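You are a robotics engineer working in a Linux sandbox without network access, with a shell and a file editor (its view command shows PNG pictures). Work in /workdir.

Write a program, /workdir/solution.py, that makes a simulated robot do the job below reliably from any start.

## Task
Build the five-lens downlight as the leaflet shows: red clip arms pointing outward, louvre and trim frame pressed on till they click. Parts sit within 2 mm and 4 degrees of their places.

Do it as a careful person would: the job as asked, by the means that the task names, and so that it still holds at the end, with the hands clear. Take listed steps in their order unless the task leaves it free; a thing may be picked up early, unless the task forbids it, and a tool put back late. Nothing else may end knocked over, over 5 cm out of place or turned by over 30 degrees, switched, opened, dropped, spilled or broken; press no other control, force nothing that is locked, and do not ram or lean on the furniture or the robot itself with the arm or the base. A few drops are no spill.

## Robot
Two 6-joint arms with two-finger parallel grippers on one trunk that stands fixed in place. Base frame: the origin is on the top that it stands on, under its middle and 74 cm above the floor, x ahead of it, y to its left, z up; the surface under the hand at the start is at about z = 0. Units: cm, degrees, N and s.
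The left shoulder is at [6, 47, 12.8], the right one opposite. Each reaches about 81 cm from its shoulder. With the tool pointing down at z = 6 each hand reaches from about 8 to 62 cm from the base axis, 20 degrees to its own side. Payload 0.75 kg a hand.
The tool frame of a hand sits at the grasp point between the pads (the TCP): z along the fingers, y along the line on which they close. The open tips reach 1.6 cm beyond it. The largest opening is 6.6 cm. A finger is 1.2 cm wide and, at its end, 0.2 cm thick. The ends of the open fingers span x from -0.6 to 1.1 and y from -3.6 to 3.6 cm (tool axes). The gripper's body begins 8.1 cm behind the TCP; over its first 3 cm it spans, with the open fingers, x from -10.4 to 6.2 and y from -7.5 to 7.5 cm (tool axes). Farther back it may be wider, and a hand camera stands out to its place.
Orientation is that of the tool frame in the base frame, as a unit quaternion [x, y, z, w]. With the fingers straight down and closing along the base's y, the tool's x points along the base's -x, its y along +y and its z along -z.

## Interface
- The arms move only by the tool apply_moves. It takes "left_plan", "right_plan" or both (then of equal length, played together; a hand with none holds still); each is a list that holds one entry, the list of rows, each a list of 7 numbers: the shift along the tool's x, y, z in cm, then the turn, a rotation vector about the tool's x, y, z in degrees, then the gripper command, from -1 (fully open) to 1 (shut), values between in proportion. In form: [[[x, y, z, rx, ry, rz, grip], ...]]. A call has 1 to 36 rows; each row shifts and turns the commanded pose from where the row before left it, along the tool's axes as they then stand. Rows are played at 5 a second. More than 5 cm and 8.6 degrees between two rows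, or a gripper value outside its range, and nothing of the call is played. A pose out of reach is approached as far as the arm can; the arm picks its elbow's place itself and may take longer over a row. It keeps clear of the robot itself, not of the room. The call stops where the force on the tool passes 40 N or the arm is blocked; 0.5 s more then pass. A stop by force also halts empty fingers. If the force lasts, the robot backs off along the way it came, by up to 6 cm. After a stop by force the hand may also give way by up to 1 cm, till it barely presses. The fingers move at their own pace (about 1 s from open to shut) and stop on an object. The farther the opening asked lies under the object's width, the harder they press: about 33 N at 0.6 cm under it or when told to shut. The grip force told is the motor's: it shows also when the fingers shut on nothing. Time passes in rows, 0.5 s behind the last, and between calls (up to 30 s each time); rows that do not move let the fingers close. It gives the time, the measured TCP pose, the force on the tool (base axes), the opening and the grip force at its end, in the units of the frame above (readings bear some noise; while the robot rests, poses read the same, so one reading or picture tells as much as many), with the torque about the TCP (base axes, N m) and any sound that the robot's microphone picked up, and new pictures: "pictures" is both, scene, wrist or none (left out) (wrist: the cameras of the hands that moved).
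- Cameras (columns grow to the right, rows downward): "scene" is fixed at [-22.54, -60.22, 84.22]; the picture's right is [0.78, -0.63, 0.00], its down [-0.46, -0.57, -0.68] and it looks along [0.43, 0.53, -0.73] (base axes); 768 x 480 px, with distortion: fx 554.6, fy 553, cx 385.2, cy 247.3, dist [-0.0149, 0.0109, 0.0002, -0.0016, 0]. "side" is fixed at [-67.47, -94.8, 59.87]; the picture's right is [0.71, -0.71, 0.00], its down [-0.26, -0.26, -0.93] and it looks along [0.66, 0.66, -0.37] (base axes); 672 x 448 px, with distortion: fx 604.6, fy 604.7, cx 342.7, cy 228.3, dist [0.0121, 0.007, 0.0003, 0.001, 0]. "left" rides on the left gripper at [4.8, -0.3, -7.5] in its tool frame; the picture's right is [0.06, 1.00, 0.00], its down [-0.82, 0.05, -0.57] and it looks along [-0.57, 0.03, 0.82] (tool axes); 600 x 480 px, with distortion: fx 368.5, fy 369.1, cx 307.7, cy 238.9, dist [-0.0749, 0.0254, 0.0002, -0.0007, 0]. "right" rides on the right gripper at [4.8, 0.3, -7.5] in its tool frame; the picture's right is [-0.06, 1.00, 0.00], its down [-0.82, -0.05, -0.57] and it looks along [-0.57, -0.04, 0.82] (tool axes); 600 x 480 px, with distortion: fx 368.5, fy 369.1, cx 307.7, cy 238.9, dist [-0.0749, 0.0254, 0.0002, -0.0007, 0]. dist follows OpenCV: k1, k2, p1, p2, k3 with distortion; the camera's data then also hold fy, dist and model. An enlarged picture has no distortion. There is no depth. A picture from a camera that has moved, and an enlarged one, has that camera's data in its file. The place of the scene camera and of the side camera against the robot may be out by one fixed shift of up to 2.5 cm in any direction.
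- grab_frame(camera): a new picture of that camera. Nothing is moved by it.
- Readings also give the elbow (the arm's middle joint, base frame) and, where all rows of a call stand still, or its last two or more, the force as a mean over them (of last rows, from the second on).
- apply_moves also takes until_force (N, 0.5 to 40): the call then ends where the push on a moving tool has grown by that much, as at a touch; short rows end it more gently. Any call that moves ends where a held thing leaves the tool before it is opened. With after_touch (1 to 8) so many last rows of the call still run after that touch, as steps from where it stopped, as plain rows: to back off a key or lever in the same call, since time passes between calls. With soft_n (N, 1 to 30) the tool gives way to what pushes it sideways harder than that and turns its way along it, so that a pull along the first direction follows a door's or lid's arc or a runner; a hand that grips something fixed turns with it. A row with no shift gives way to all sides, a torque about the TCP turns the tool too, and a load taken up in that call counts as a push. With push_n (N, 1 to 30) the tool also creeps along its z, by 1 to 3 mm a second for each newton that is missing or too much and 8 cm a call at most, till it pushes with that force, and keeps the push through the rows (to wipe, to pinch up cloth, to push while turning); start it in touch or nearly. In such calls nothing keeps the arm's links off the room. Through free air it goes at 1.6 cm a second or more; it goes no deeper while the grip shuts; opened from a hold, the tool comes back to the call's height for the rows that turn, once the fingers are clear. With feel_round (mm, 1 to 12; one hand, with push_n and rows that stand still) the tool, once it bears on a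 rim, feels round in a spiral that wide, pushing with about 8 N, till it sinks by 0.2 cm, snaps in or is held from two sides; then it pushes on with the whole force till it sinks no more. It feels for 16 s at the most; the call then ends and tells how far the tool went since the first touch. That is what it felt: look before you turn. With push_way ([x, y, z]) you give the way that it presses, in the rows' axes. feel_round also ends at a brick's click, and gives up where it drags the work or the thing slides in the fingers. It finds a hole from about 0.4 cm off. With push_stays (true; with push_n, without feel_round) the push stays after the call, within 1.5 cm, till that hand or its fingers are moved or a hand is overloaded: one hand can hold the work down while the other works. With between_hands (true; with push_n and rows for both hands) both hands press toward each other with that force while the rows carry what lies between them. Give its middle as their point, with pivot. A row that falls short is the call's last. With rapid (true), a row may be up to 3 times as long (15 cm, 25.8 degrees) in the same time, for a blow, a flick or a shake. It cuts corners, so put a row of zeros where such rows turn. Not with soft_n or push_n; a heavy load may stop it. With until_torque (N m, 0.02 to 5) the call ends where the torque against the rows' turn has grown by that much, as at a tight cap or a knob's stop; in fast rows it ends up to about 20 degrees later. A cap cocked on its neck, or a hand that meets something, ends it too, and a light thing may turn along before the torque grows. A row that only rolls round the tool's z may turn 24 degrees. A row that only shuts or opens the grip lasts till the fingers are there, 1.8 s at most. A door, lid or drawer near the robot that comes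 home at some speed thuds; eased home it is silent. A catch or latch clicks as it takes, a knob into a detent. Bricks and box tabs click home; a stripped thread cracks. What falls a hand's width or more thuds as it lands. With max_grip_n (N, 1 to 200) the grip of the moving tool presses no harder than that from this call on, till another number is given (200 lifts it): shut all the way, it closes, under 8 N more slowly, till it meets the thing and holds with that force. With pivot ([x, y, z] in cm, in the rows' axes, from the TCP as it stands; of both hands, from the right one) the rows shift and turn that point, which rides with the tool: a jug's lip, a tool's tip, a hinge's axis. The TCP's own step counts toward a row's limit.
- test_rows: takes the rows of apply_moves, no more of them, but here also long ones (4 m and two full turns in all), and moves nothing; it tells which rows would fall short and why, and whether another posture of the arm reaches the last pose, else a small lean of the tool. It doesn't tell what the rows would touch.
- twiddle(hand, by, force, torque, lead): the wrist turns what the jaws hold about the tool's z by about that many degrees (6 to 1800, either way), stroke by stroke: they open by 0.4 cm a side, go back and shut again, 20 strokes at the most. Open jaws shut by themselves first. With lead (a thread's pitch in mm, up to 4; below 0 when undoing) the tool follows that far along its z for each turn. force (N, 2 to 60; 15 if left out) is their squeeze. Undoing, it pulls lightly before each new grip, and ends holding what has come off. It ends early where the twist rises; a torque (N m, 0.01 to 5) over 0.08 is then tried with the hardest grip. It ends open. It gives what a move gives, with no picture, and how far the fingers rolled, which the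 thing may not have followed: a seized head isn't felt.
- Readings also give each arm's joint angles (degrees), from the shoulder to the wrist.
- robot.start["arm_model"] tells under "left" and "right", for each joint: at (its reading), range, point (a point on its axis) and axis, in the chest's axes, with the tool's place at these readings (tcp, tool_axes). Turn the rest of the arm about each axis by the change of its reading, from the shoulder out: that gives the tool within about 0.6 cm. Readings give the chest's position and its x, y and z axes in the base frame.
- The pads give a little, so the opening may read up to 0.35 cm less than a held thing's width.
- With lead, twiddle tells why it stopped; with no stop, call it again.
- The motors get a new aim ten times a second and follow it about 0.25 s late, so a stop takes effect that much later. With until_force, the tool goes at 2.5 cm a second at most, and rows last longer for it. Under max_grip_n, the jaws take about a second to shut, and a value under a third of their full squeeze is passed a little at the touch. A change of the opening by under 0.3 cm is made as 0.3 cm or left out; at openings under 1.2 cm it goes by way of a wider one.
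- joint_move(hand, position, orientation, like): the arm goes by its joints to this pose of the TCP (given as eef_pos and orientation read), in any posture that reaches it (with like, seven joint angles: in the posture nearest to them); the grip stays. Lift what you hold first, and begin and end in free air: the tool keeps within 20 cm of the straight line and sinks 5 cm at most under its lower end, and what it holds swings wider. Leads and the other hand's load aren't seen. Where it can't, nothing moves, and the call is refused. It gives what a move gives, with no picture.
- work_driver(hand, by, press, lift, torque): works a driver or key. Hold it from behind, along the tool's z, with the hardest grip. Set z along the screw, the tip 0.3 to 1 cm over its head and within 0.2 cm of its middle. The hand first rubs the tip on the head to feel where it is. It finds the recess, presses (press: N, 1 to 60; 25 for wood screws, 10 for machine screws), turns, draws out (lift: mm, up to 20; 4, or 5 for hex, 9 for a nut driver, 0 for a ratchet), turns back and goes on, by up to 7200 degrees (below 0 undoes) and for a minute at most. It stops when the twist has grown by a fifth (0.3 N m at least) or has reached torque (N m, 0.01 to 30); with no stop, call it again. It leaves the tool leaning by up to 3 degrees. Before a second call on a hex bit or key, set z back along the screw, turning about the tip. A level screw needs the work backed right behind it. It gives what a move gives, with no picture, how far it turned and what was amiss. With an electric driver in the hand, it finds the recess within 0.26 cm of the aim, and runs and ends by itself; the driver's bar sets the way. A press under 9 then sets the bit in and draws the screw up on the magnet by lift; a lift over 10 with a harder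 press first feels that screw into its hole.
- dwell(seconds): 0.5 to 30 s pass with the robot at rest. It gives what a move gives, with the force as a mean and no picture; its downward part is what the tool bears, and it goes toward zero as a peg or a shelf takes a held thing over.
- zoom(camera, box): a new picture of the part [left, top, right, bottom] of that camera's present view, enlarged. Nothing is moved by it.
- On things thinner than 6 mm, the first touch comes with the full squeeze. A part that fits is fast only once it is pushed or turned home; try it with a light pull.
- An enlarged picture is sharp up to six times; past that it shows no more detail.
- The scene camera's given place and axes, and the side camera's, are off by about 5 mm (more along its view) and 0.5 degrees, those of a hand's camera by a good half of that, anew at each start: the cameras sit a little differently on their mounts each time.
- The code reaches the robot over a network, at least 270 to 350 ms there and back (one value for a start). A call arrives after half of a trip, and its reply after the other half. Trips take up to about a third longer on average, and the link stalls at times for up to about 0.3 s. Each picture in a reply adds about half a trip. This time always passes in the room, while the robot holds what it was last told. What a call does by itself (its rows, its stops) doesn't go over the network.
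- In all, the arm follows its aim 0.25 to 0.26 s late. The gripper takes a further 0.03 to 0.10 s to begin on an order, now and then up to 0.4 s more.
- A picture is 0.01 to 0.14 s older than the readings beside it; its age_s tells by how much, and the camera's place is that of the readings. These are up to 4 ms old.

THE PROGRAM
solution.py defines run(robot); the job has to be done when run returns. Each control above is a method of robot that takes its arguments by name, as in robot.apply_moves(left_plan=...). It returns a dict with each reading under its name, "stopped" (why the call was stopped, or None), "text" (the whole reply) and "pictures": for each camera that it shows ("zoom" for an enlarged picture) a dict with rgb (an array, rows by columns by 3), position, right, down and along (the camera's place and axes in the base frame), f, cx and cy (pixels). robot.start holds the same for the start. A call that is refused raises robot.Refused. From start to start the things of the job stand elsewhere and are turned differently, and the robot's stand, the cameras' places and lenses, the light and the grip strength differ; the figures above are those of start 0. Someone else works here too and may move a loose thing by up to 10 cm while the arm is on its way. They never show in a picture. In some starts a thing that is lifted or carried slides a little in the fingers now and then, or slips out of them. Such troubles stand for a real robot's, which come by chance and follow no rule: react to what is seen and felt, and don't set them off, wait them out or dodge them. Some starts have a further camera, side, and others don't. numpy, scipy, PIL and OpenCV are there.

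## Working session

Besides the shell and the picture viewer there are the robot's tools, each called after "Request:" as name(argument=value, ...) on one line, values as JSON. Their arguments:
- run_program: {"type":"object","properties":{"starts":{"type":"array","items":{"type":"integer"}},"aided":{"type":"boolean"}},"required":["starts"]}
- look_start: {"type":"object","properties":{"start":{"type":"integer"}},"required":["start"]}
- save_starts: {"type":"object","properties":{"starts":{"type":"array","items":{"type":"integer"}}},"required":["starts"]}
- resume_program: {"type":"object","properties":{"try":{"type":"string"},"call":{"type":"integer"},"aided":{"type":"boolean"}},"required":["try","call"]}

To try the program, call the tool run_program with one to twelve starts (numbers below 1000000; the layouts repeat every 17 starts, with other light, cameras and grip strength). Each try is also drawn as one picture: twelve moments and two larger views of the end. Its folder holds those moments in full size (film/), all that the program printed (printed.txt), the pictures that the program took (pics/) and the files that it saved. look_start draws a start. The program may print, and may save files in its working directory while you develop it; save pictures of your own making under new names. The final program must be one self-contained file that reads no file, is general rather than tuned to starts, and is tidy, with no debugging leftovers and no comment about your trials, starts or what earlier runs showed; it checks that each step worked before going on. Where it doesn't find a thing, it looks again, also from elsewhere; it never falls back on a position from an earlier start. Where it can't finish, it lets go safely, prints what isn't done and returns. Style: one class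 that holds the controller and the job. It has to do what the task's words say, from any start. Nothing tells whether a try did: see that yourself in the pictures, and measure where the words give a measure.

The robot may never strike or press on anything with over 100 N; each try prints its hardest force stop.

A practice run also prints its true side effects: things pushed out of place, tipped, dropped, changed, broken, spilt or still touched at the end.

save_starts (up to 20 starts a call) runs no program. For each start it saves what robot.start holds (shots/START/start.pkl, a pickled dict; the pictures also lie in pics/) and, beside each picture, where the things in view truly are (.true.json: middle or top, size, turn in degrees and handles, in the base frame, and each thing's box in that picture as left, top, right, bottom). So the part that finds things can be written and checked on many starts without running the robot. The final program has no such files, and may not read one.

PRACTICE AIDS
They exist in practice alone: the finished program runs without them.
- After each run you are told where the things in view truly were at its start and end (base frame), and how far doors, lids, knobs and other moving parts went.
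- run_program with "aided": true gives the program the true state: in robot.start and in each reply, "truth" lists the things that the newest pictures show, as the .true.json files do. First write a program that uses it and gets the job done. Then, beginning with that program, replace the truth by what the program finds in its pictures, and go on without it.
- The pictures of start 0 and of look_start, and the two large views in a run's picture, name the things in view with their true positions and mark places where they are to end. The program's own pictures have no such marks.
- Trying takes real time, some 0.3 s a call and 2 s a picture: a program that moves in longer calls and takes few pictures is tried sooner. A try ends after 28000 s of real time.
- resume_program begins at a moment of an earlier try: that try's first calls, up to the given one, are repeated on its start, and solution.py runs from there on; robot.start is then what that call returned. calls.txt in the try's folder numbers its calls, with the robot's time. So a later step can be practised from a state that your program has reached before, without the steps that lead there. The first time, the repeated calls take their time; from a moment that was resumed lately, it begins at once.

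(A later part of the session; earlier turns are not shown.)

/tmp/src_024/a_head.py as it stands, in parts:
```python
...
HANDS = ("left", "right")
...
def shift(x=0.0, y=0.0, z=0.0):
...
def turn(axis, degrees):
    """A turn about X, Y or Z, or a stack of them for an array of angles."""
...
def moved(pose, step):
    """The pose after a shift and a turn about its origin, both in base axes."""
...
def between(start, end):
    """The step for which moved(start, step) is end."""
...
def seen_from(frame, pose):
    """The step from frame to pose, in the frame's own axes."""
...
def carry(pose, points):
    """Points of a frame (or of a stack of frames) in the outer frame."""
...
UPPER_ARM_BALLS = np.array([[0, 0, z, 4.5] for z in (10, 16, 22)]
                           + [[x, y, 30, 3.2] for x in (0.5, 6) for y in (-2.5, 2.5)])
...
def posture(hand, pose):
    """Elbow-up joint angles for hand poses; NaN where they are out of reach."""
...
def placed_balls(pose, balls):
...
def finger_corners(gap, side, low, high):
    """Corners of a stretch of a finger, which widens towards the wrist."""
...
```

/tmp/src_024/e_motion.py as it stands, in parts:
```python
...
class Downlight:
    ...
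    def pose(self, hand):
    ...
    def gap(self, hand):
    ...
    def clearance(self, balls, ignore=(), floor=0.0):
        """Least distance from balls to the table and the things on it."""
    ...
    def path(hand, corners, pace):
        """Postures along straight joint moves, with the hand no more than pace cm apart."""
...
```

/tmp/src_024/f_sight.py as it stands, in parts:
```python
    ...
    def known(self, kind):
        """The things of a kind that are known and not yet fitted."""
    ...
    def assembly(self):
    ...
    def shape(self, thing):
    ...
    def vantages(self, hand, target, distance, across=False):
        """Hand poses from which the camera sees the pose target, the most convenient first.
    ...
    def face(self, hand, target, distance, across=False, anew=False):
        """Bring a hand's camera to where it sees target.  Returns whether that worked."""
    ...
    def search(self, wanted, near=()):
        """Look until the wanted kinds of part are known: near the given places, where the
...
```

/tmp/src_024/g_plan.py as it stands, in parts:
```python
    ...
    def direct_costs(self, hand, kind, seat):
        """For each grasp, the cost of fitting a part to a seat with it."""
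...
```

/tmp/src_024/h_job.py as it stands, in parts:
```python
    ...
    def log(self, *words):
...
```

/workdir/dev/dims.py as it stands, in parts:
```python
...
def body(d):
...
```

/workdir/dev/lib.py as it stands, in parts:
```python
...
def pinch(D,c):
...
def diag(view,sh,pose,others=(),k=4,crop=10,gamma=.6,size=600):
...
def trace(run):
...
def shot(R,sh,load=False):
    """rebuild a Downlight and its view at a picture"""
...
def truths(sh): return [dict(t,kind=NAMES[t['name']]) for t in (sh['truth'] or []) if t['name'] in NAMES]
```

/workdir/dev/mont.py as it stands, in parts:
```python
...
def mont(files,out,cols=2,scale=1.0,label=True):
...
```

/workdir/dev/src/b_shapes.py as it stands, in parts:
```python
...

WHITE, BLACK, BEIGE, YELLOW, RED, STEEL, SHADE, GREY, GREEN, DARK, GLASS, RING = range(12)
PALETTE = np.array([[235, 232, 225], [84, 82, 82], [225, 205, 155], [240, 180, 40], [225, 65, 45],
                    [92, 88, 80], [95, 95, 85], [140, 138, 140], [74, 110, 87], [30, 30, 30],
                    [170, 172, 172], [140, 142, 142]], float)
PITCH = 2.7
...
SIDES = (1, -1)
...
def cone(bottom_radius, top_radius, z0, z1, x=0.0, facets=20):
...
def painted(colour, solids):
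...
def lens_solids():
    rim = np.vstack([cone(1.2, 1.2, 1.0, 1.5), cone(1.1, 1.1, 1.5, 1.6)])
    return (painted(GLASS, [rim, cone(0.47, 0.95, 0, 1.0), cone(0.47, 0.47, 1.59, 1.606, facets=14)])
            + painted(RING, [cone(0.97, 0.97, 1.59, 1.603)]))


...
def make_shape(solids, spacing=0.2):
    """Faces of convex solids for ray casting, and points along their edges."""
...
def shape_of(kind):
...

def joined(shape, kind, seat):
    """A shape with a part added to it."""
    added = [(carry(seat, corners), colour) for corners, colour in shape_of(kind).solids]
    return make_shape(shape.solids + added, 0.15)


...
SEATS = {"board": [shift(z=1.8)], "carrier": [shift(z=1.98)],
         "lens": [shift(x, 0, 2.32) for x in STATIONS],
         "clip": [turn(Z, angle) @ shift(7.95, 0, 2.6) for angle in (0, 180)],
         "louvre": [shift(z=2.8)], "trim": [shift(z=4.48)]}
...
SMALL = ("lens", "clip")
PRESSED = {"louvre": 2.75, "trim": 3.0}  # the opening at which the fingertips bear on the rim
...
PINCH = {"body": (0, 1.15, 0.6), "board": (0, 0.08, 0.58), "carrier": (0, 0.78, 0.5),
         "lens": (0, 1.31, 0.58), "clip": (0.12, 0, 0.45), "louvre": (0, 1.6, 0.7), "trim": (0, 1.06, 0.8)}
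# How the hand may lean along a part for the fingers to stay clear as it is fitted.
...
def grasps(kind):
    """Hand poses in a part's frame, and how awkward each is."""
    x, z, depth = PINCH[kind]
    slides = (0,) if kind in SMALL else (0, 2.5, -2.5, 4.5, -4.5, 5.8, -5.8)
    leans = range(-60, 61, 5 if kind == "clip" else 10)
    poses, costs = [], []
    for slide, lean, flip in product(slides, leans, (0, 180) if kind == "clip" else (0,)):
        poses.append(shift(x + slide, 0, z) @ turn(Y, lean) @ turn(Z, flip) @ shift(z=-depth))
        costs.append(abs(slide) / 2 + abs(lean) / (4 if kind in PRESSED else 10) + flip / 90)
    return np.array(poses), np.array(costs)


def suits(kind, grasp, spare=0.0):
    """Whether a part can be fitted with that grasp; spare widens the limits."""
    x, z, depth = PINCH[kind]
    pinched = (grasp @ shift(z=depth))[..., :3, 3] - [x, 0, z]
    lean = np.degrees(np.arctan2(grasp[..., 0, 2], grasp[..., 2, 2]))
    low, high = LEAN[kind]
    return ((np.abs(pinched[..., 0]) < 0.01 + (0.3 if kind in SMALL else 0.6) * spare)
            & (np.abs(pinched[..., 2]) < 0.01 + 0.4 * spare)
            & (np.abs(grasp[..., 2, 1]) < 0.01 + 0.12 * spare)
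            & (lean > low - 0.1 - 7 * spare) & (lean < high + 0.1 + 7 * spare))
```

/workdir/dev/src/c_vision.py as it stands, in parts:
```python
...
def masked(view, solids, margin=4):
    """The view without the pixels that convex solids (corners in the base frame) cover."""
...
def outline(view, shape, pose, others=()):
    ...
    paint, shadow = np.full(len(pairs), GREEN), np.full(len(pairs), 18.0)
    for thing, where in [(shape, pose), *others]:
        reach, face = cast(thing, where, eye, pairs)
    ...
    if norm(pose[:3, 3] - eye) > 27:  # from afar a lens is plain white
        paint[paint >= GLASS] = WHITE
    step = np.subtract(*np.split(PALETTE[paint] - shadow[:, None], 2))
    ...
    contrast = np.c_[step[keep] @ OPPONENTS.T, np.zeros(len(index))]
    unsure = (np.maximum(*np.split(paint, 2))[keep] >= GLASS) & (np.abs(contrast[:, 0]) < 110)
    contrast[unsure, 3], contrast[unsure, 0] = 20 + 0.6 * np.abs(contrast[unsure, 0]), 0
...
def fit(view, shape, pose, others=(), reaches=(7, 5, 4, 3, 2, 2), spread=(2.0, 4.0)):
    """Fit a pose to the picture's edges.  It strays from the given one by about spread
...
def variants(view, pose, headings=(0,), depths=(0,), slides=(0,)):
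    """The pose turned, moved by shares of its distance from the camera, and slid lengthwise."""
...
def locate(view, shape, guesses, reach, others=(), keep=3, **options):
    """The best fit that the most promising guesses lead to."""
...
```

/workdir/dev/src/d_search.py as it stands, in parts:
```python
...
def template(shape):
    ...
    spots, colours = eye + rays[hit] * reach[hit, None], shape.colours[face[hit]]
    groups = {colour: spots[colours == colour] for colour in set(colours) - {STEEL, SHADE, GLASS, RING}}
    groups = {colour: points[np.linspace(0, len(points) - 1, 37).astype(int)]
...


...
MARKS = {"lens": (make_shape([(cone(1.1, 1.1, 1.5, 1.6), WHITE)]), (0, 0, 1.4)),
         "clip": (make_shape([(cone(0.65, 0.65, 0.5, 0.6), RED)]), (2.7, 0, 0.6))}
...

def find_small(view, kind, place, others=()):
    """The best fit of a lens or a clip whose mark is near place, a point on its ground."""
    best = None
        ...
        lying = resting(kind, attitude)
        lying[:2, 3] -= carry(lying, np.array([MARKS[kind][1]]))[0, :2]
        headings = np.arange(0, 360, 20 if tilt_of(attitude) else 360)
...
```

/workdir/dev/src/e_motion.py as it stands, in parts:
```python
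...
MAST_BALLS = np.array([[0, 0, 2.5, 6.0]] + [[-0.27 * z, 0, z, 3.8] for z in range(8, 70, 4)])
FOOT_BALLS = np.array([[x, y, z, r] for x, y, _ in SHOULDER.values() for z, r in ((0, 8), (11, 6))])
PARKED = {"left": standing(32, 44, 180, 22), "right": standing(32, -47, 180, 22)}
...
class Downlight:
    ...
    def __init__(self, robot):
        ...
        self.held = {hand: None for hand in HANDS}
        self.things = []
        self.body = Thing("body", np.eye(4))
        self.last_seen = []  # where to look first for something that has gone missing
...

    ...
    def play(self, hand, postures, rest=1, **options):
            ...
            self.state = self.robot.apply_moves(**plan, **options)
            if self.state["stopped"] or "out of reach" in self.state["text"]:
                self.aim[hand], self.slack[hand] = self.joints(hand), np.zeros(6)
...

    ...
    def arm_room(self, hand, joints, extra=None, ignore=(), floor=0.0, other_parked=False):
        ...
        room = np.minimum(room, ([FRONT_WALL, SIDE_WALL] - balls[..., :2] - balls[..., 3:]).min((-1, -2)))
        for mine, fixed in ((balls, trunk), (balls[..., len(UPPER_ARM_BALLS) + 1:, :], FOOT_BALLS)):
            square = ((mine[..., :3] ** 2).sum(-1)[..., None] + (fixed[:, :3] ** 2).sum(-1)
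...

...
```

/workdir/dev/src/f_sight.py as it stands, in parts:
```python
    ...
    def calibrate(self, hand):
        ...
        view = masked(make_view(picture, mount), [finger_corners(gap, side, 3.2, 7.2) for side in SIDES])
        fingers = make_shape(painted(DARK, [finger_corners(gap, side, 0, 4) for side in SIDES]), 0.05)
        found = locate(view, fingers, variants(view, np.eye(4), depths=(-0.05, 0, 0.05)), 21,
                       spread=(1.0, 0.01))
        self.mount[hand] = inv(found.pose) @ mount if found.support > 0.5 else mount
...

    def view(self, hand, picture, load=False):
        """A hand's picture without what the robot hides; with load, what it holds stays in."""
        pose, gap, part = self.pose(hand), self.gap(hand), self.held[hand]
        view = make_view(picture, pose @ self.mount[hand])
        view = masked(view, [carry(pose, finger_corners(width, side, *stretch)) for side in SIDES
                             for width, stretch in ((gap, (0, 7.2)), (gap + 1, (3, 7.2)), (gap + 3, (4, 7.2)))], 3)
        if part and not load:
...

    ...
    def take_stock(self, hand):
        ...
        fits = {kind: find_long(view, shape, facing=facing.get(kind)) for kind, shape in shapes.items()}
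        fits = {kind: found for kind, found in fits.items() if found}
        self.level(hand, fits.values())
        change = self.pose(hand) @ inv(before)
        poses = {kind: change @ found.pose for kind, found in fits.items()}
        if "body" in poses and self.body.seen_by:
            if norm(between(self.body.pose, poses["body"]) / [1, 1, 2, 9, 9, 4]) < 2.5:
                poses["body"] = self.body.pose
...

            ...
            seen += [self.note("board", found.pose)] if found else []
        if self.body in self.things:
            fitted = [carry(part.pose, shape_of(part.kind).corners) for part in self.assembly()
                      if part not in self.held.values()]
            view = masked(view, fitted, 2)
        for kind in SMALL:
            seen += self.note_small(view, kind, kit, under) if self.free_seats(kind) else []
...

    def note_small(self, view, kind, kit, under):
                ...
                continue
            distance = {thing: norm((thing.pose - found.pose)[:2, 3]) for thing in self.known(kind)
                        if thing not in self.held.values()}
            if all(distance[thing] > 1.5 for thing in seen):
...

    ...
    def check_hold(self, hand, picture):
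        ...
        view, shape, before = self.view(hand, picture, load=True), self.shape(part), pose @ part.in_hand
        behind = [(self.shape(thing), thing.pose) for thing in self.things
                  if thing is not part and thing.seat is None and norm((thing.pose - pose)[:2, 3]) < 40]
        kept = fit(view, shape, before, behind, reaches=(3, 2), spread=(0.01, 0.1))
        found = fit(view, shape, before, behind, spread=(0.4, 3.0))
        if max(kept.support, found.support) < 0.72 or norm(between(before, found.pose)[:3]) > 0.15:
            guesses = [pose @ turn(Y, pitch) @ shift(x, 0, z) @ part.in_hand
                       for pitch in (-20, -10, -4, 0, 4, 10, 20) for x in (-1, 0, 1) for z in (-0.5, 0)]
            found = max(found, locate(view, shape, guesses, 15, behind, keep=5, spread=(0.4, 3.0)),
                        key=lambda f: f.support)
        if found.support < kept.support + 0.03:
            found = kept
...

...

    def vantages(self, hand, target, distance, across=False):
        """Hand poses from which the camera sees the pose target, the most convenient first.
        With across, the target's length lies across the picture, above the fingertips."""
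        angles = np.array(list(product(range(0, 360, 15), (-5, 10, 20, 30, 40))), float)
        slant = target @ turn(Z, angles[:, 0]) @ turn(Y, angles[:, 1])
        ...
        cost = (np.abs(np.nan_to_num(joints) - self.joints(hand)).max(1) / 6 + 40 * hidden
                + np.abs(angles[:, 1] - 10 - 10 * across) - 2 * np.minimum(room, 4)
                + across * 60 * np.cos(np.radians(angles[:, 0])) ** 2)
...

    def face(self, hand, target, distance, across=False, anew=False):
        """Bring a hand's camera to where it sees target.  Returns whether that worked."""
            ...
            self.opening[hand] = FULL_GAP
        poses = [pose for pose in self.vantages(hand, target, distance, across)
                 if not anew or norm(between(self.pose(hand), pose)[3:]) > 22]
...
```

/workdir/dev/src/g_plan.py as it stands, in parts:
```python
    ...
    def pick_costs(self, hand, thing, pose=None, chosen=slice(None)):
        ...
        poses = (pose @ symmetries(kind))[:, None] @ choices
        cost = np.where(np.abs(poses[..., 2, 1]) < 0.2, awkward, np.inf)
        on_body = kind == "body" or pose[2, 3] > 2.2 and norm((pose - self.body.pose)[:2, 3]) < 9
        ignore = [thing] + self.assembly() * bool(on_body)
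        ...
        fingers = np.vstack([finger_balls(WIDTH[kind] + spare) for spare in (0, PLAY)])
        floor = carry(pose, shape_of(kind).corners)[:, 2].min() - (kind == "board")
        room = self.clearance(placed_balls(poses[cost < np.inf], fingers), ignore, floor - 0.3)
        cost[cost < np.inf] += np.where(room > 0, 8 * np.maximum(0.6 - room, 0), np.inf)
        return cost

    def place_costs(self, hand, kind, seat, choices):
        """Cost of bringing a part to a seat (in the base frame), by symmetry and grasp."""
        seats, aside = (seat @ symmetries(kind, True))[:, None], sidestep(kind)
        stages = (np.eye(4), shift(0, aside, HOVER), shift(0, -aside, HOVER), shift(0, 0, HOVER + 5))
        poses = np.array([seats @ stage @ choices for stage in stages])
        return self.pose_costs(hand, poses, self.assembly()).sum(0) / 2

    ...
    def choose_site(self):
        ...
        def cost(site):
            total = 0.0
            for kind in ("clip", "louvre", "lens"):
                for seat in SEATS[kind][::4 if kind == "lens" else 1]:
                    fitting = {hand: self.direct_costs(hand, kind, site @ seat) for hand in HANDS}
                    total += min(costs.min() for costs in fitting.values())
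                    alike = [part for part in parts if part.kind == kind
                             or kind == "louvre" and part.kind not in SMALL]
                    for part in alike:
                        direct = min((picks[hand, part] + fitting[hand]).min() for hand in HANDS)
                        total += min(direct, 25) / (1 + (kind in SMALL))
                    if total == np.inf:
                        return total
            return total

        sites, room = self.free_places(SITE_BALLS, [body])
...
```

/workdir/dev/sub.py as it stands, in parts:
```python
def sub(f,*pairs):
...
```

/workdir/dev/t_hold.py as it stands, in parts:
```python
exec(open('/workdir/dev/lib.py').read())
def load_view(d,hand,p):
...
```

View /workdir/v/a.png

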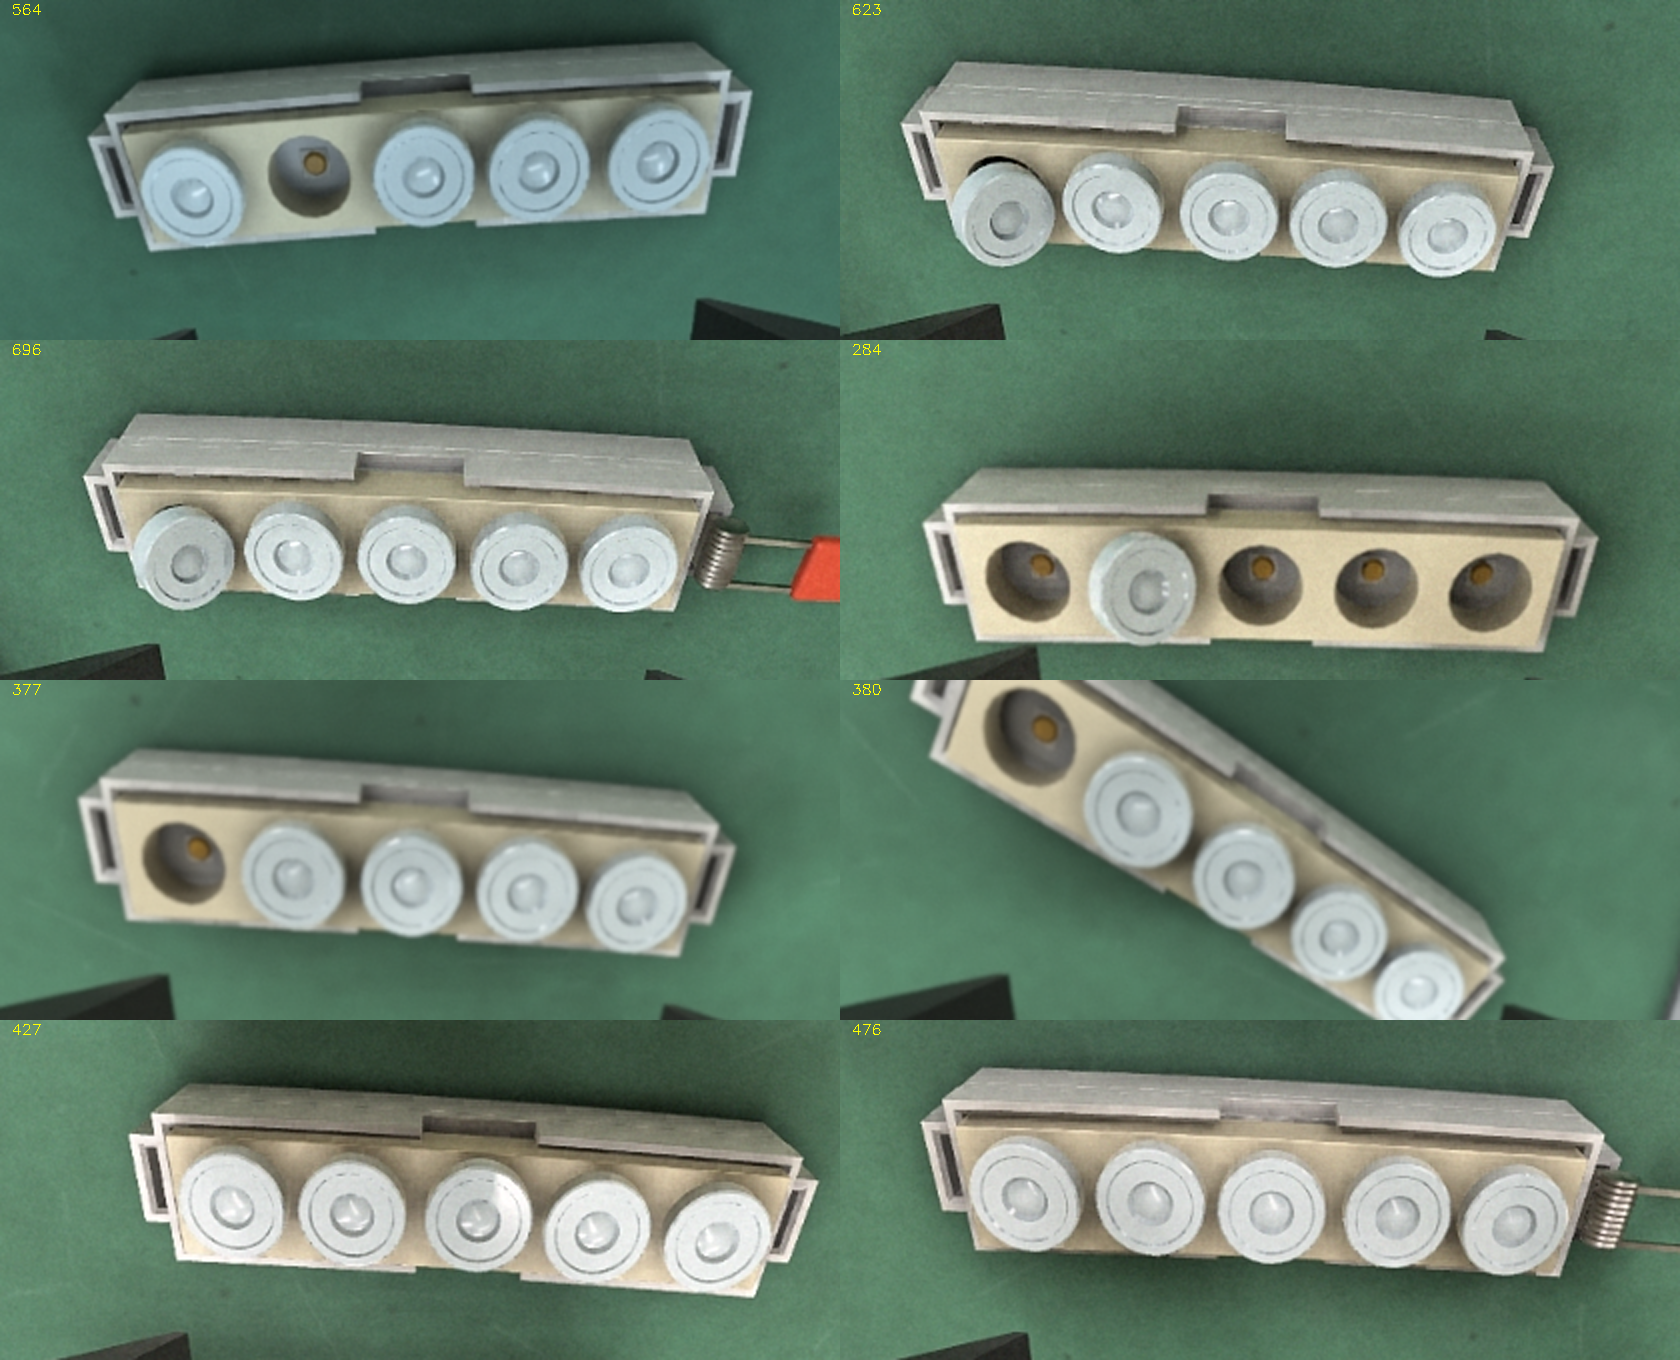

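```bash
cd /workdir && cat > dev/t_insp.py <<'E'
exec(open('/workdir/dev/lib.py').read())
import re
ims=[]
for run in sys.argv[1:]:
    R,S,C=trace(run);ns=[int(l.split()[0]) for l in open(R+'/log.txt') if 'inspect lens' in l or 'inspect clip' in l]
    for i,sh in enumerate(S):
        if sh['n'] not in ns: continue
        d,v,p=shot(R,sh);B=[t for t in truths(sh) if t['kind']=='body'][0]
        seats=[t.seat for t in d.things if t.kind=='lens' and t.seat is not None]
        new=min((t for t in d.things if t.kind=='lens' and t.seat is None),key=lambda t:norm((t.pose-d.body.pose)[:2,3]),default=None)
        whole=d.product
        if new and norm((new.pose-d.body.pose)[:2,3])<6.5:
            s=min(SEATS['lens'],key=lambda s:norm((d.body.pose@s-new.pose)[:2,3]));seats.append(s);whole=joined(whole,'lens',s)
        b=locate(v,whole,variants(v,d.body.pose,(-2,0,2),(-.03,0,.03)),15);o=[]
        base=joined(joined(shape_of('body'),'board',SEATS['board'][0]),'carrier',SEATS['carrier'][0])
        t0=time.time()
        for s in seats:
            oth=[(base,b.pose)]+[(shape_of('lens'),b.pose@q) for q in seats if q is not s and norm(q[:3,3]-s[:3,3])<3]
            f=fit(v,shape_of('lens'),b.pose@s,oth,reaches=(4,3,2,2),spread=(.1,.5))
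            G=[b.pose@s@shift(z=1.4)@turn(Z,a)@shift(-.3)@turn(Y,40)@shift(z=-.8) for a in range(0,360,30)]
            g=locate(v,shape_of('lens'),G,3,oth,keep=4,reaches=(3,2,2),spread=(.1,4))
            tt=min((t for t in truths(sh) if t['kind']=='lens'),key=lambda t:norm(np.subtract(t['centre'],(b.pose@s)[:3,3])))
            e=seen_from(b.pose@s,f.pose)
            o.append('%s%.2f/%.2f e%.2f'%('**' if tt['tilt']>5 else '',f.support,g.support,norm(e[:2])))
            if tt['tilt']>5 or len(ims)<10 and len(seats)==2: ims+=[diag(v,shape_of('lens'),f.pose,oth,size=260),diag(v,shape_of('lens'),g.pose,oth,size=260)]
        print(run[-2:],sh['n'],'%.2f'%b.support,' | '.join(o),'%.1fs'%(time.time()-t0))
mont(ims,'v/a.png',6,1)
E
python3 dev/t_insp.py 024_start18 024_start22 024_start30 024_start25
```

```text
18 308 0.74 0.58/0.46 e0.02 0.1s
18 411 0.73 0.48/0.47 e0.02 | 0.50/0.46 e0.02 0.4s
18 476 0.70 0.61/0.41 e0.05 | 0.73/0.40 e0.04 | 0.60/0.47 e0.05 0.6s
18 564 0.66 0.52/0.47 e0.05 | 0.57/0.47 e0.03 | 0.55/0.42 e0.04 | 0.56/0.41 e0.03 0.7s
18 623 0.65 **0.27/0.57 e0.03 | 0.60/0.43 e0.07 | 0.69/0.46 e0.02 | 0.66/0.41 e0.06 | 0.63/0.48 e0.02 1.1s
18 696 0.63 **0.32/0.67 e0.05 | 0.63/0.40 e0.04 | 0.67/0.41 e0.02 | 0.69/0.41 e0.01 | 0.67/0.45 e0.03 0.8s
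22 284 0.74 **0.50/0.60 e0.04 0.2s
30 218 0.73 0.46/0.44 e0.05 0.2s
30 272 0.68 0.46/0.45 e0.04 | 0.50/0.38 e0.06 0.4s
30 326 0.68 0.46/0.45 e0.03 | 0.49/0.43 e0.01 | 0.47/0.42 e0.04 0.4s
30 377 0.63 0.50/0.44 e0.01 | 0.43/0.45 e0.03 | 0.43/0.43 e0.06 | 0.44/0.49 e0.04 0.7s
30 380 0.63 0.50/0.42 e0.01 | 0.35/0.42 e0.04 | 0.47/0.49 e0.05 | 0.47/0.42 e0.05 0.6s
25 227 0.73 0.64/0.43 e0.03 0.1s
25 274 0.79 0.71/0.47 e0.04 | 0.73/0.51 e0.01 0.4s
25 327 0.71 0.68/0.50 e0.05 | 0.70/0.50 e0.07 | 0.70/0.47 e0.03 0.6s
25 381 0.70 0.60/0.45 e0.04 | 0.70/0.43 e0.04 | 0.49/0.40 e0.03 | 0.61/0.42 e0.04 0.8s
25 427 0.63 0.62/0.46 e0.03 | 0.59/0.42 e0.04 | 0.69/0.39 e0.09 | 0.48/0.43 e0.06 | 0.63/0.43 e0.01 1.0s
25 476 0.63 0.65/0.49 e0.05 | 0.72/0.51 e0.03 | 0.68/0.46 e0.09 | 0.65/0.43 e0.07 | 0.70/0.49 e0.02 1.1s
25 599 0.54 0.48/0.43 e0.03 | 0.62/0.45 e0.01 | 0.61/0.46 e0.09 | 0.42/0.45 e0.07 | 0.60/0.46 e0.01 0.7s
```

```bash
cd /workdir && python3 - <<'E'
exec(open('dev/lib.py').read())
R,S,C=trace('024_start18')
for n,k,o,aim in C:
    if 608<=n<=620:
        P=pinch(o,'left');print(n,P[:3,3],o['left_wrist_force'],o['left_finger_gap'],[(t['centre'],t['tilt']) for t in o.get('truth',[]) if 'lens' in t['name'] and t['centre'][1]<-11])
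ims=[np.array(Image.open(sh['file']).convert('RGB')) for sh in S if sh['n'] in (597,610,617)]
mont(ims,'v/a.png',3,1)
E
```

```text
608 [37.66 -4.01  3.5 ] [-3.0, 5.0, -2.4] 2.21 [([34.9, -12.1, 3.1], 0)]
609 [37.76 -4.04  3.71] [-4.0, 4.4, -2.8] 2.21 [([34.9, -12.1, 3.1], 0)]
610 [37.77 -4.06  3.74] [-4.2, 4.1, -2.0] 2.21 [([34.9, -12.1, 3.1], 0)]
611 [37.62 -3.83  3.32] [0.8, -1.1, 2.5] 2.21 [([34.9, -12.1, 3.1], 0)]
612 [37.59 -3.65  2.64] [-5.3, 8.6, 1.2] 2.21 [([34.9, -12.1, 3.1], 0)]
613 [37.74 -3.95  2.59] [2.9, -2.4, 6.9] 2.21 [([34.9, -12.3, 3.7], 39)]
614 [37.77 -4.    2.57] [-1.1, 3.5, 8.4] 2.21 [([34.9, -12.3, 3.7], 39)]
615 [37.77 -3.99  2.56] [4.4, -3.8, 12.2] 2.21 [([34.9, -12.3, 3.7], 39)]
616 [37.67 -3.85  2.61] [-0.1, 1.9, 1.9] 2.21 [([34.9, -12.2, 3.7], 39)]
617 [37.65 -3.83  2.61] [0.2, 1.6, 2.6] 2.21 [([34.9, -12.2, 3.7], 39)]
618 [37.28 -3.93  2.64] [2.1, -1.4, 4.9] 3.28 [([35.1, -12.3, 3.7], 41)]
619 [37.23 -3.86  4.  ] [0.6, -0.6, -4.4] 3.33 [([35.0, -12.2, 3.7], 41)]
620 [37.33 -3.86  8.44] [0.5, -0.5, -4.9] 3.33 [([35.0, -12.2, 3.7], 41)]
```

View /workdir/v/a.png

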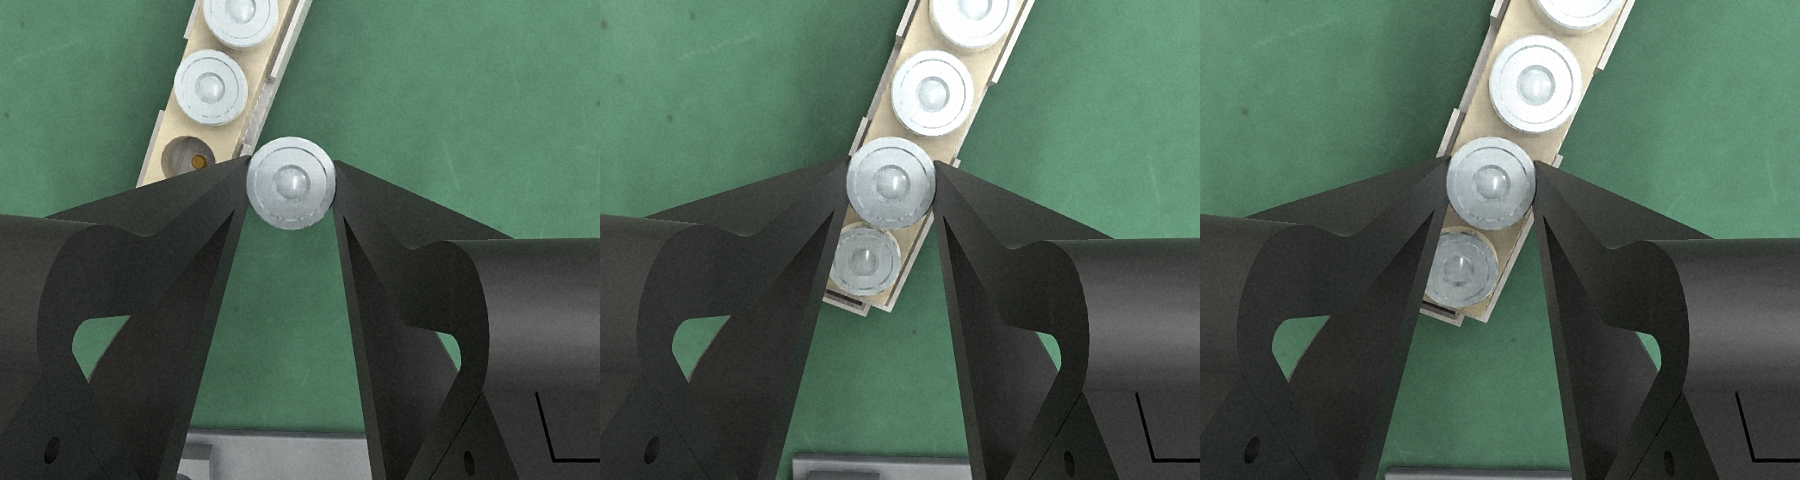

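```bash
cd /workdir && python3 - <<'E'
import sys;sys.path.insert(0,'dev')
from sub import sub
sub('b_shapes.py',
'''GREEN, DARK, GLASS, RING = range(12)''','''GREEN, DARK, GLASS = range(11)''',
'''                    [170, 172, 172], [140, 142, 142]], float)''','''                    [170, 172, 172]], float)''',
'''    return (painted(GLASS, [rim, cone(0.47, 0.95, 0, 1.0), cone(0.47, 0.47, 1.59, 1.606, facets=14)])
            + painted(RING, [cone(0.97, 0.97, 1.59, 1.603)]))''','''    return painted(GLASS, [rim, cone(0.47, 0.95, 0, 1.0)])''',
'''"lens": (0, 1.31, 0.58)''','''"lens": (0, 1.31, 0.52)''',
'''def joined(shape, kind, seat):
    """A shape with a part added to it."""
    added = [(carry(seat, corners), colour) for corners, colour in shape_of(kind).solids]
    return make_shape(shape.solids + added, 0.15)
''','''def assembled(parts):
    """The shape of the body with parts in their seats."""
    added = [(carry(part.seat, corners), colour) for part in parts for corners, colour in shape_of(part.kind).solids]
    return make_shape(shape_of("body").solids + added, 0.15)


def finger_shape(gap, spacing):
    return make_shape(painted(DARK, [finger_corners(gap, side, 0, 4) for side in SIDES]), spacing)
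''',
'''    poses, costs = [], []
    for slide, lean, flip in product(slides, leans, (0, 180) if kind == "clip" else (0,)):
        poses.append(shift(x + slide, 0, z) @ turn(Y, lean) @ turn(Z, flip) @ shift(z=-depth))
        costs.append(abs(slide) / 2 + abs(lean) / (4 if kind in PRESSED else 10) + flip / 90)
    return np.array(poses), np.array(costs)
''','''    flips = (0, 180) if kind == "clip" else (0,)
    square = product(slides, leans, flips, (0,), (depth, 0.1) if kind == "board" else (depth,))
    rolled = product(slides[:1] + slides[-2:], range(-60, 61, 20), flips, (-32, -24, -16, 16, 24, 32), (depth,))
    poses, costs = [], []
    for slide, lean, flip, roll, past in dict.fromkeys([*square, *rolled]):
        poses.append(shift(x + slide, 0, z) @ turn(Y, lean) @ turn(X, roll) @ turn(Z, flip) @ shift(z=-past))
        costs.append(abs(slide) / 2 + abs(lean) / (4 if kind in PRESSED else 10) + flip / 90
                     + abs(roll) + 20 * (depth - past))
    return np.array(poses), np.array(costs)


def squared(kind, in_hand):
    """A part's pose in the hand once the pads have turned it square and centred it."""
    across = np.cross(in_hand[:3, Y], [0, 1, 0])
    pivot = shift(z=PINCH[kind][2])
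    pose = pivot @ moved(np.eye(4), np.r_[0, 0, 0, np.degrees(across / np.sinc(np.arcsin(norm(across)) / np.pi))])
    pose = pose @ inv(pivot) @ in_hand
    pose[Y, 3] = 0.0
    return pose
''',
'''    leans = range(-60, 61, 5 if kind == "clip" else 10)''','''    leans = range(-75, 61, 5) if kind == "clip" else range(-60, 61, 10)''',
'''            & (np.abs(pinched[..., 2]) < 0.01 + 0.4 * spare)
            & (np.abs(grasp[..., 2, 1]) < 0.01 + 0.12 * spare)''',
'''            & (pinched[..., 2] > -0.01 - 0.45 * spare) & (pinched[..., 2] < depth - 0.05)
            & (norm(grasp[..., ::2, Y][..., :2], axis=-1) < 0.01 + 0.12 * spare)''')
sub('c_vision.py','paint[paint >= GLASS]','paint[paint == GLASS]','[keep] >= GLASS)','[keep] == GLASS)')
sub('d_search.py','{STEEL, SHADE, GLASS, RING}','{STEEL, SHADE, GLASS}',
'''def find_small(''','''def mark_of(kind, pose):
    return carry(pose, np.array([MARKS[kind][1]]))[0, :2]


def find_small(''',
'''carry(lying, np.array([MARKS[kind][1]]))[0, :2]''','''mark_of(kind, lying)''',
'''

def mark_of''','''
# A lens may also wedge askew in its hole.
WEDGED = shift(z=1.4) @ turn(Z, np.arange(0, 360, 30)) @ shift(-0.3) @ turn(Y, 40) @ shift(z=-0.8)


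def mark_of''')
sub('e_motion.py',
'''for z, r in ((0, 8), (11, 6))])''','''for z, r in ((0, 8), (12, 8.5))])''',
'''        self.things = []
''','''        self.clicks = 0  # how many have been heard
        self.balked = []  # (hand, posture, penalty) of grasps that have gone wrong
        self.things = []
''',
'''            if self.state["stopped"] or''','''            self.clicks += bool(re.search("heard:.*(snap|click)", self.state["text"]))
            if self.state["stopped"] or''',
'''balls[..., len(UPPER_ARM_BALLS) + 1:, :], FOOT''','''balls[..., len(UPPER_ARM_BALLS) + 1:, :], FOOT''')
sub('f_sight.py',
'''        fingers = make_shape(painted(DARK, [finger_corners(gap, side, 0, 4) for side in SIDES]), 0.05)
        found = locate(view, fingers, variants(view, np.eye(4), depths=(-0.05, 0, 0.05)), 21,
                       spread=(1.0, 0.01))''','''        guesses = variants(view, np.eye(4), depths=(-0.05, 0, 0.05))
        found = locate(view, finger_shape(gap, 0.05), guesses, 21, spread=(1.0, 0.01))''',
'''        """A hand's picture without what the robot hides; with load, what it holds stays in."""''',
'''        """A hand's picture without what the robot hides.  With load, the fingertips and
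        what they hold stay in."""''',
'''        view = masked(view, [carry(pose, finger_corners(width, side, *stretch)) for side in SIDES
                             for width, stretch in ((gap, (0, 7.2)), (gap + 1, (3, 7.2)), (gap + 3, (4, 7.2)))], 3)''',
'''        view = masked(view, [carry(pose, finger_corners(gap + wider, side, low, 7.2)) for side in SIDES
                             for wider, low in ((0, 3 * load), (1, 3), (3, 4))], 3)''',
'''        fits = {kind: found for kind, found in fits.items() if found}
''','''        fits = {kind: found for kind, found in fits.items() if found}
        for kit in self.known("kit") * ("kit" not in fits):
            found = locate(view, shapes["kit"], variants(view, kit.pose, (-2, 0, 2)), 21, spread=(1.0, 1.0))
            if found.support > 0.6 and found.share > 0.15:
                fits["kit"] = found
''',
'''        if self.body in self.things:
            fitted = [carry(part.pose, shape_of(part.kind).corners) for part in self.assembly()
                      if part not in self.held.values()]
            view = masked(view, fitted, 2)
''','''        view = masked(view, [carry(part.pose, shape_of(part.kind).corners) for part in self.assembly()
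                             if part not in self.held.values()], 2)
''',
'''            distance = {thing: norm((thing.pose - found.pose)[:2, 3]) for thing in self.known(kind)
                        if thing not in self.held.values()}''',
'''            distance = {thing: norm(mark_of(kind, thing.pose) - mark_of(kind, found.pose))
                        for thing in self.known(kind) if thing not in self.held.values()}''',
'''        behind = [(self.shape(thing), thing.pose) for thing in self.things
                  if thing is not part and thing.seat is None and norm((thing.pose - pose)[:2, 3]) < 40]
        kept = fit(view, shape, before, behind, reaches=(3, 2), spread=(0.01, 0.1))
        found = fit(view, shape, before, behind, spread=(0.4, 3.0))
        if max(kept.support, found.support) < 0.72 or norm(between(before, found.pose)[:3]) > 0.15:
            guesses = [pose @ turn(Y, pitch) @ shift(x, 0, z) @ part.in_hand
                       for pitch in (-20, -10, -4, 0, 4, 10, 20) for x in (-1, 0, 1) for z in (-0.5, 0)]
            found = max(found, locate(view, shape, guesses, 15, behind, keep=5, spread=(0.4, 3.0)),
                        key=lambda f: f.support)
''','''        others = [(finger_shape(self.gap(hand) + 0.1, 9), pose)] + [
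            (self.shape(thing), thing.pose) for thing in self.things
            if thing is not part and thing.seat is None and norm((thing.pose - pose)[:2, 3]) < 40]
        round_part = part.kind == "lens"  # its outline tells too little about its tilt
        spread, pitches = ((0.4, 0.3), (0,)) if round_part else ((0.4, 3.0), (-20, -10, -4, 0, 4, 10, 20))
        kept = fit(view, shape, before, others, reaches=(3, 2), spread=(0.01, 0.1))
        found = fit(view, shape, before, others, spread=spread)
        if max(kept.support, found.support) < 0.72 or norm(between(before, found.pose)[:3]) > 0.15:
            step = between(part.in_hand, squared(part.kind, part.in_hand))
            holds = [moved(part.in_hand, step * share) for share in ((0, 0.5, 1) if norm(step) > 6 else (0,))]
            guesses = [pose @ turn(Y, pitch) @ shift(x, 0, z) @ hold for hold in holds
                       for pitch, x, z in product(pitches, (-1, 0, 1), (-0.5, 0, 0.4))]
            found = max(found, locate(view, shape, guesses, 15, others, keep=5, spread=spread),
                        key=lambda f: f.support)
''',
'''    def vantages(self, hand, target, distance, across=False):
        """Hand poses from which the camera sees the pose target, the most convenient first.
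        With across, the target's length lies across the picture, above the fingertips."""
        angles = np.array(list(product(range(0, 360, 15), (-5, 10, 20, 30, 40))), float)''',
'''    def vantages(self, hand, target, distance, steep=10, across=False):
        """Hand poses from which the camera sees the pose target, the most convenient first.
        The line of sight should be steep degrees off the vertical.  With across, the target's
        length should lie across the picture, above the fingertips."""
        angles = np.array(list(product(range(0, 360, 15), (-5, 10, 20, 30, 40, 50, 60))), float)''',
'''np.abs(angles[:, 1] - 10 - 10 * across)''','''np.abs(angles[:, 1] - steep) * (1 + (steep > 30))''',
'''    def face(self, hand, target, distance, across=False, anew=False):''','''    def face(self, hand, target, distance, steep=10, across=False, anew=False):''',
'''self.vantages(hand, target, distance, across)''','''self.vantages(hand, target, distance, steep, across)''')
sub('g_plan.py',
'''        cost = np.where(np.abs(poses[..., 2, 1]) < 0.2, awkward, np.inf)
''','''        roll = np.abs(poses[..., 2, 1])
        cost = np.where(roll < 0.56, awkward + 60 * np.maximum(roll - 0.15, 0), np.inf)
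''',
'''        floor = carry(pose, shape_of(kind).corners)[:, 2].min() - (kind == "board")
        room = self.clearance(placed_balls(poses[cost < np.inf], fingers), ignore, floor - 0.3)
        cost[cost < np.inf] += np.where(room > 0, 8 * np.maximum(0.6 - room, 0), np.inf)
        return cost''','''        floor = carry(pose, shape_of(kind).corners)[:, 2].min()
        floor -= kind == "board" and floor > 1.0  # on the kitting board it lies on two stands
        tips = placed_balls(poses[cost < np.inf], fingers)
        room = self.clearance(tips, [thing] + ignore * (kind != "lens"), floor - 0.3)
        squeeze = 8 * np.maximum(0.6 - room, 0) + 30 * np.maximum(-room, 0)
        cost[cost < np.inf] += np.where((room > -0.7) & (tips[..., 2].min(-1) > floor - 0.25), squeeze, np.inf)
        for other, joints, penalty in self.balked:
            if other == hand:
                apart = norm(posture(hand, poses[cost < np.inf]) - joints, axis=-1)
                cost[cost < np.inf] += penalty * np.exp(-(apart / 25) ** 2)
        return cost''',
'''            total = 0.0
            for kind in ("clip", "louvre", "lens"):
                for seat in SEATS[kind][::4 if kind == "lens" else 1]:
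                    fitting = {hand: self.direct_costs(hand, kind, site @ seat) for hand in HANDS}
                    total += min(costs.min() for costs in fitting.values())
                    alike = [part for part in parts if part.kind == kind
                             or kind == "louvre" and part.kind not in SMALL]
                    for part in alike:
                        direct = min((picks[hand, part] + fitting[hand]).min() for hand in HANDS)
                        total += min(direct, 25) / (1 + (kind in SMALL))
                    if total == np.inf:
                        return total
            return total
''','''            total = 0.0
            for kind in ("clip", "louvre", "lens", "board", "carrier", "trim"):
                for seat in SEATS[kind][::4 if kind == "lens" else 1]:
                    fitting = {hand: 2 * self.direct_costs(hand, kind, site @ seat) for hand in HANDS}
                    easiest = min(costs.min() for costs in fitting.values())
                    if easiest == np.inf:
                        return easiest
                    for part in self.known(kind):
                        direct = min((picks[hand, part] + fitting[hand]).min() for hand in HANDS)
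                        regrasp = easiest + min(picks[hand, part].min() for hand in HANDS)
                        total += min(direct, regrasp + (80 if kind == "board" else 20), 120) / (1 + (kind in SMALL))
                    total += easiest / 2
            return total
''')
E
grep -n "" dev/src/h_job.py | sed -n 1,20p >/dev/null; echo done
```

```text
done
```

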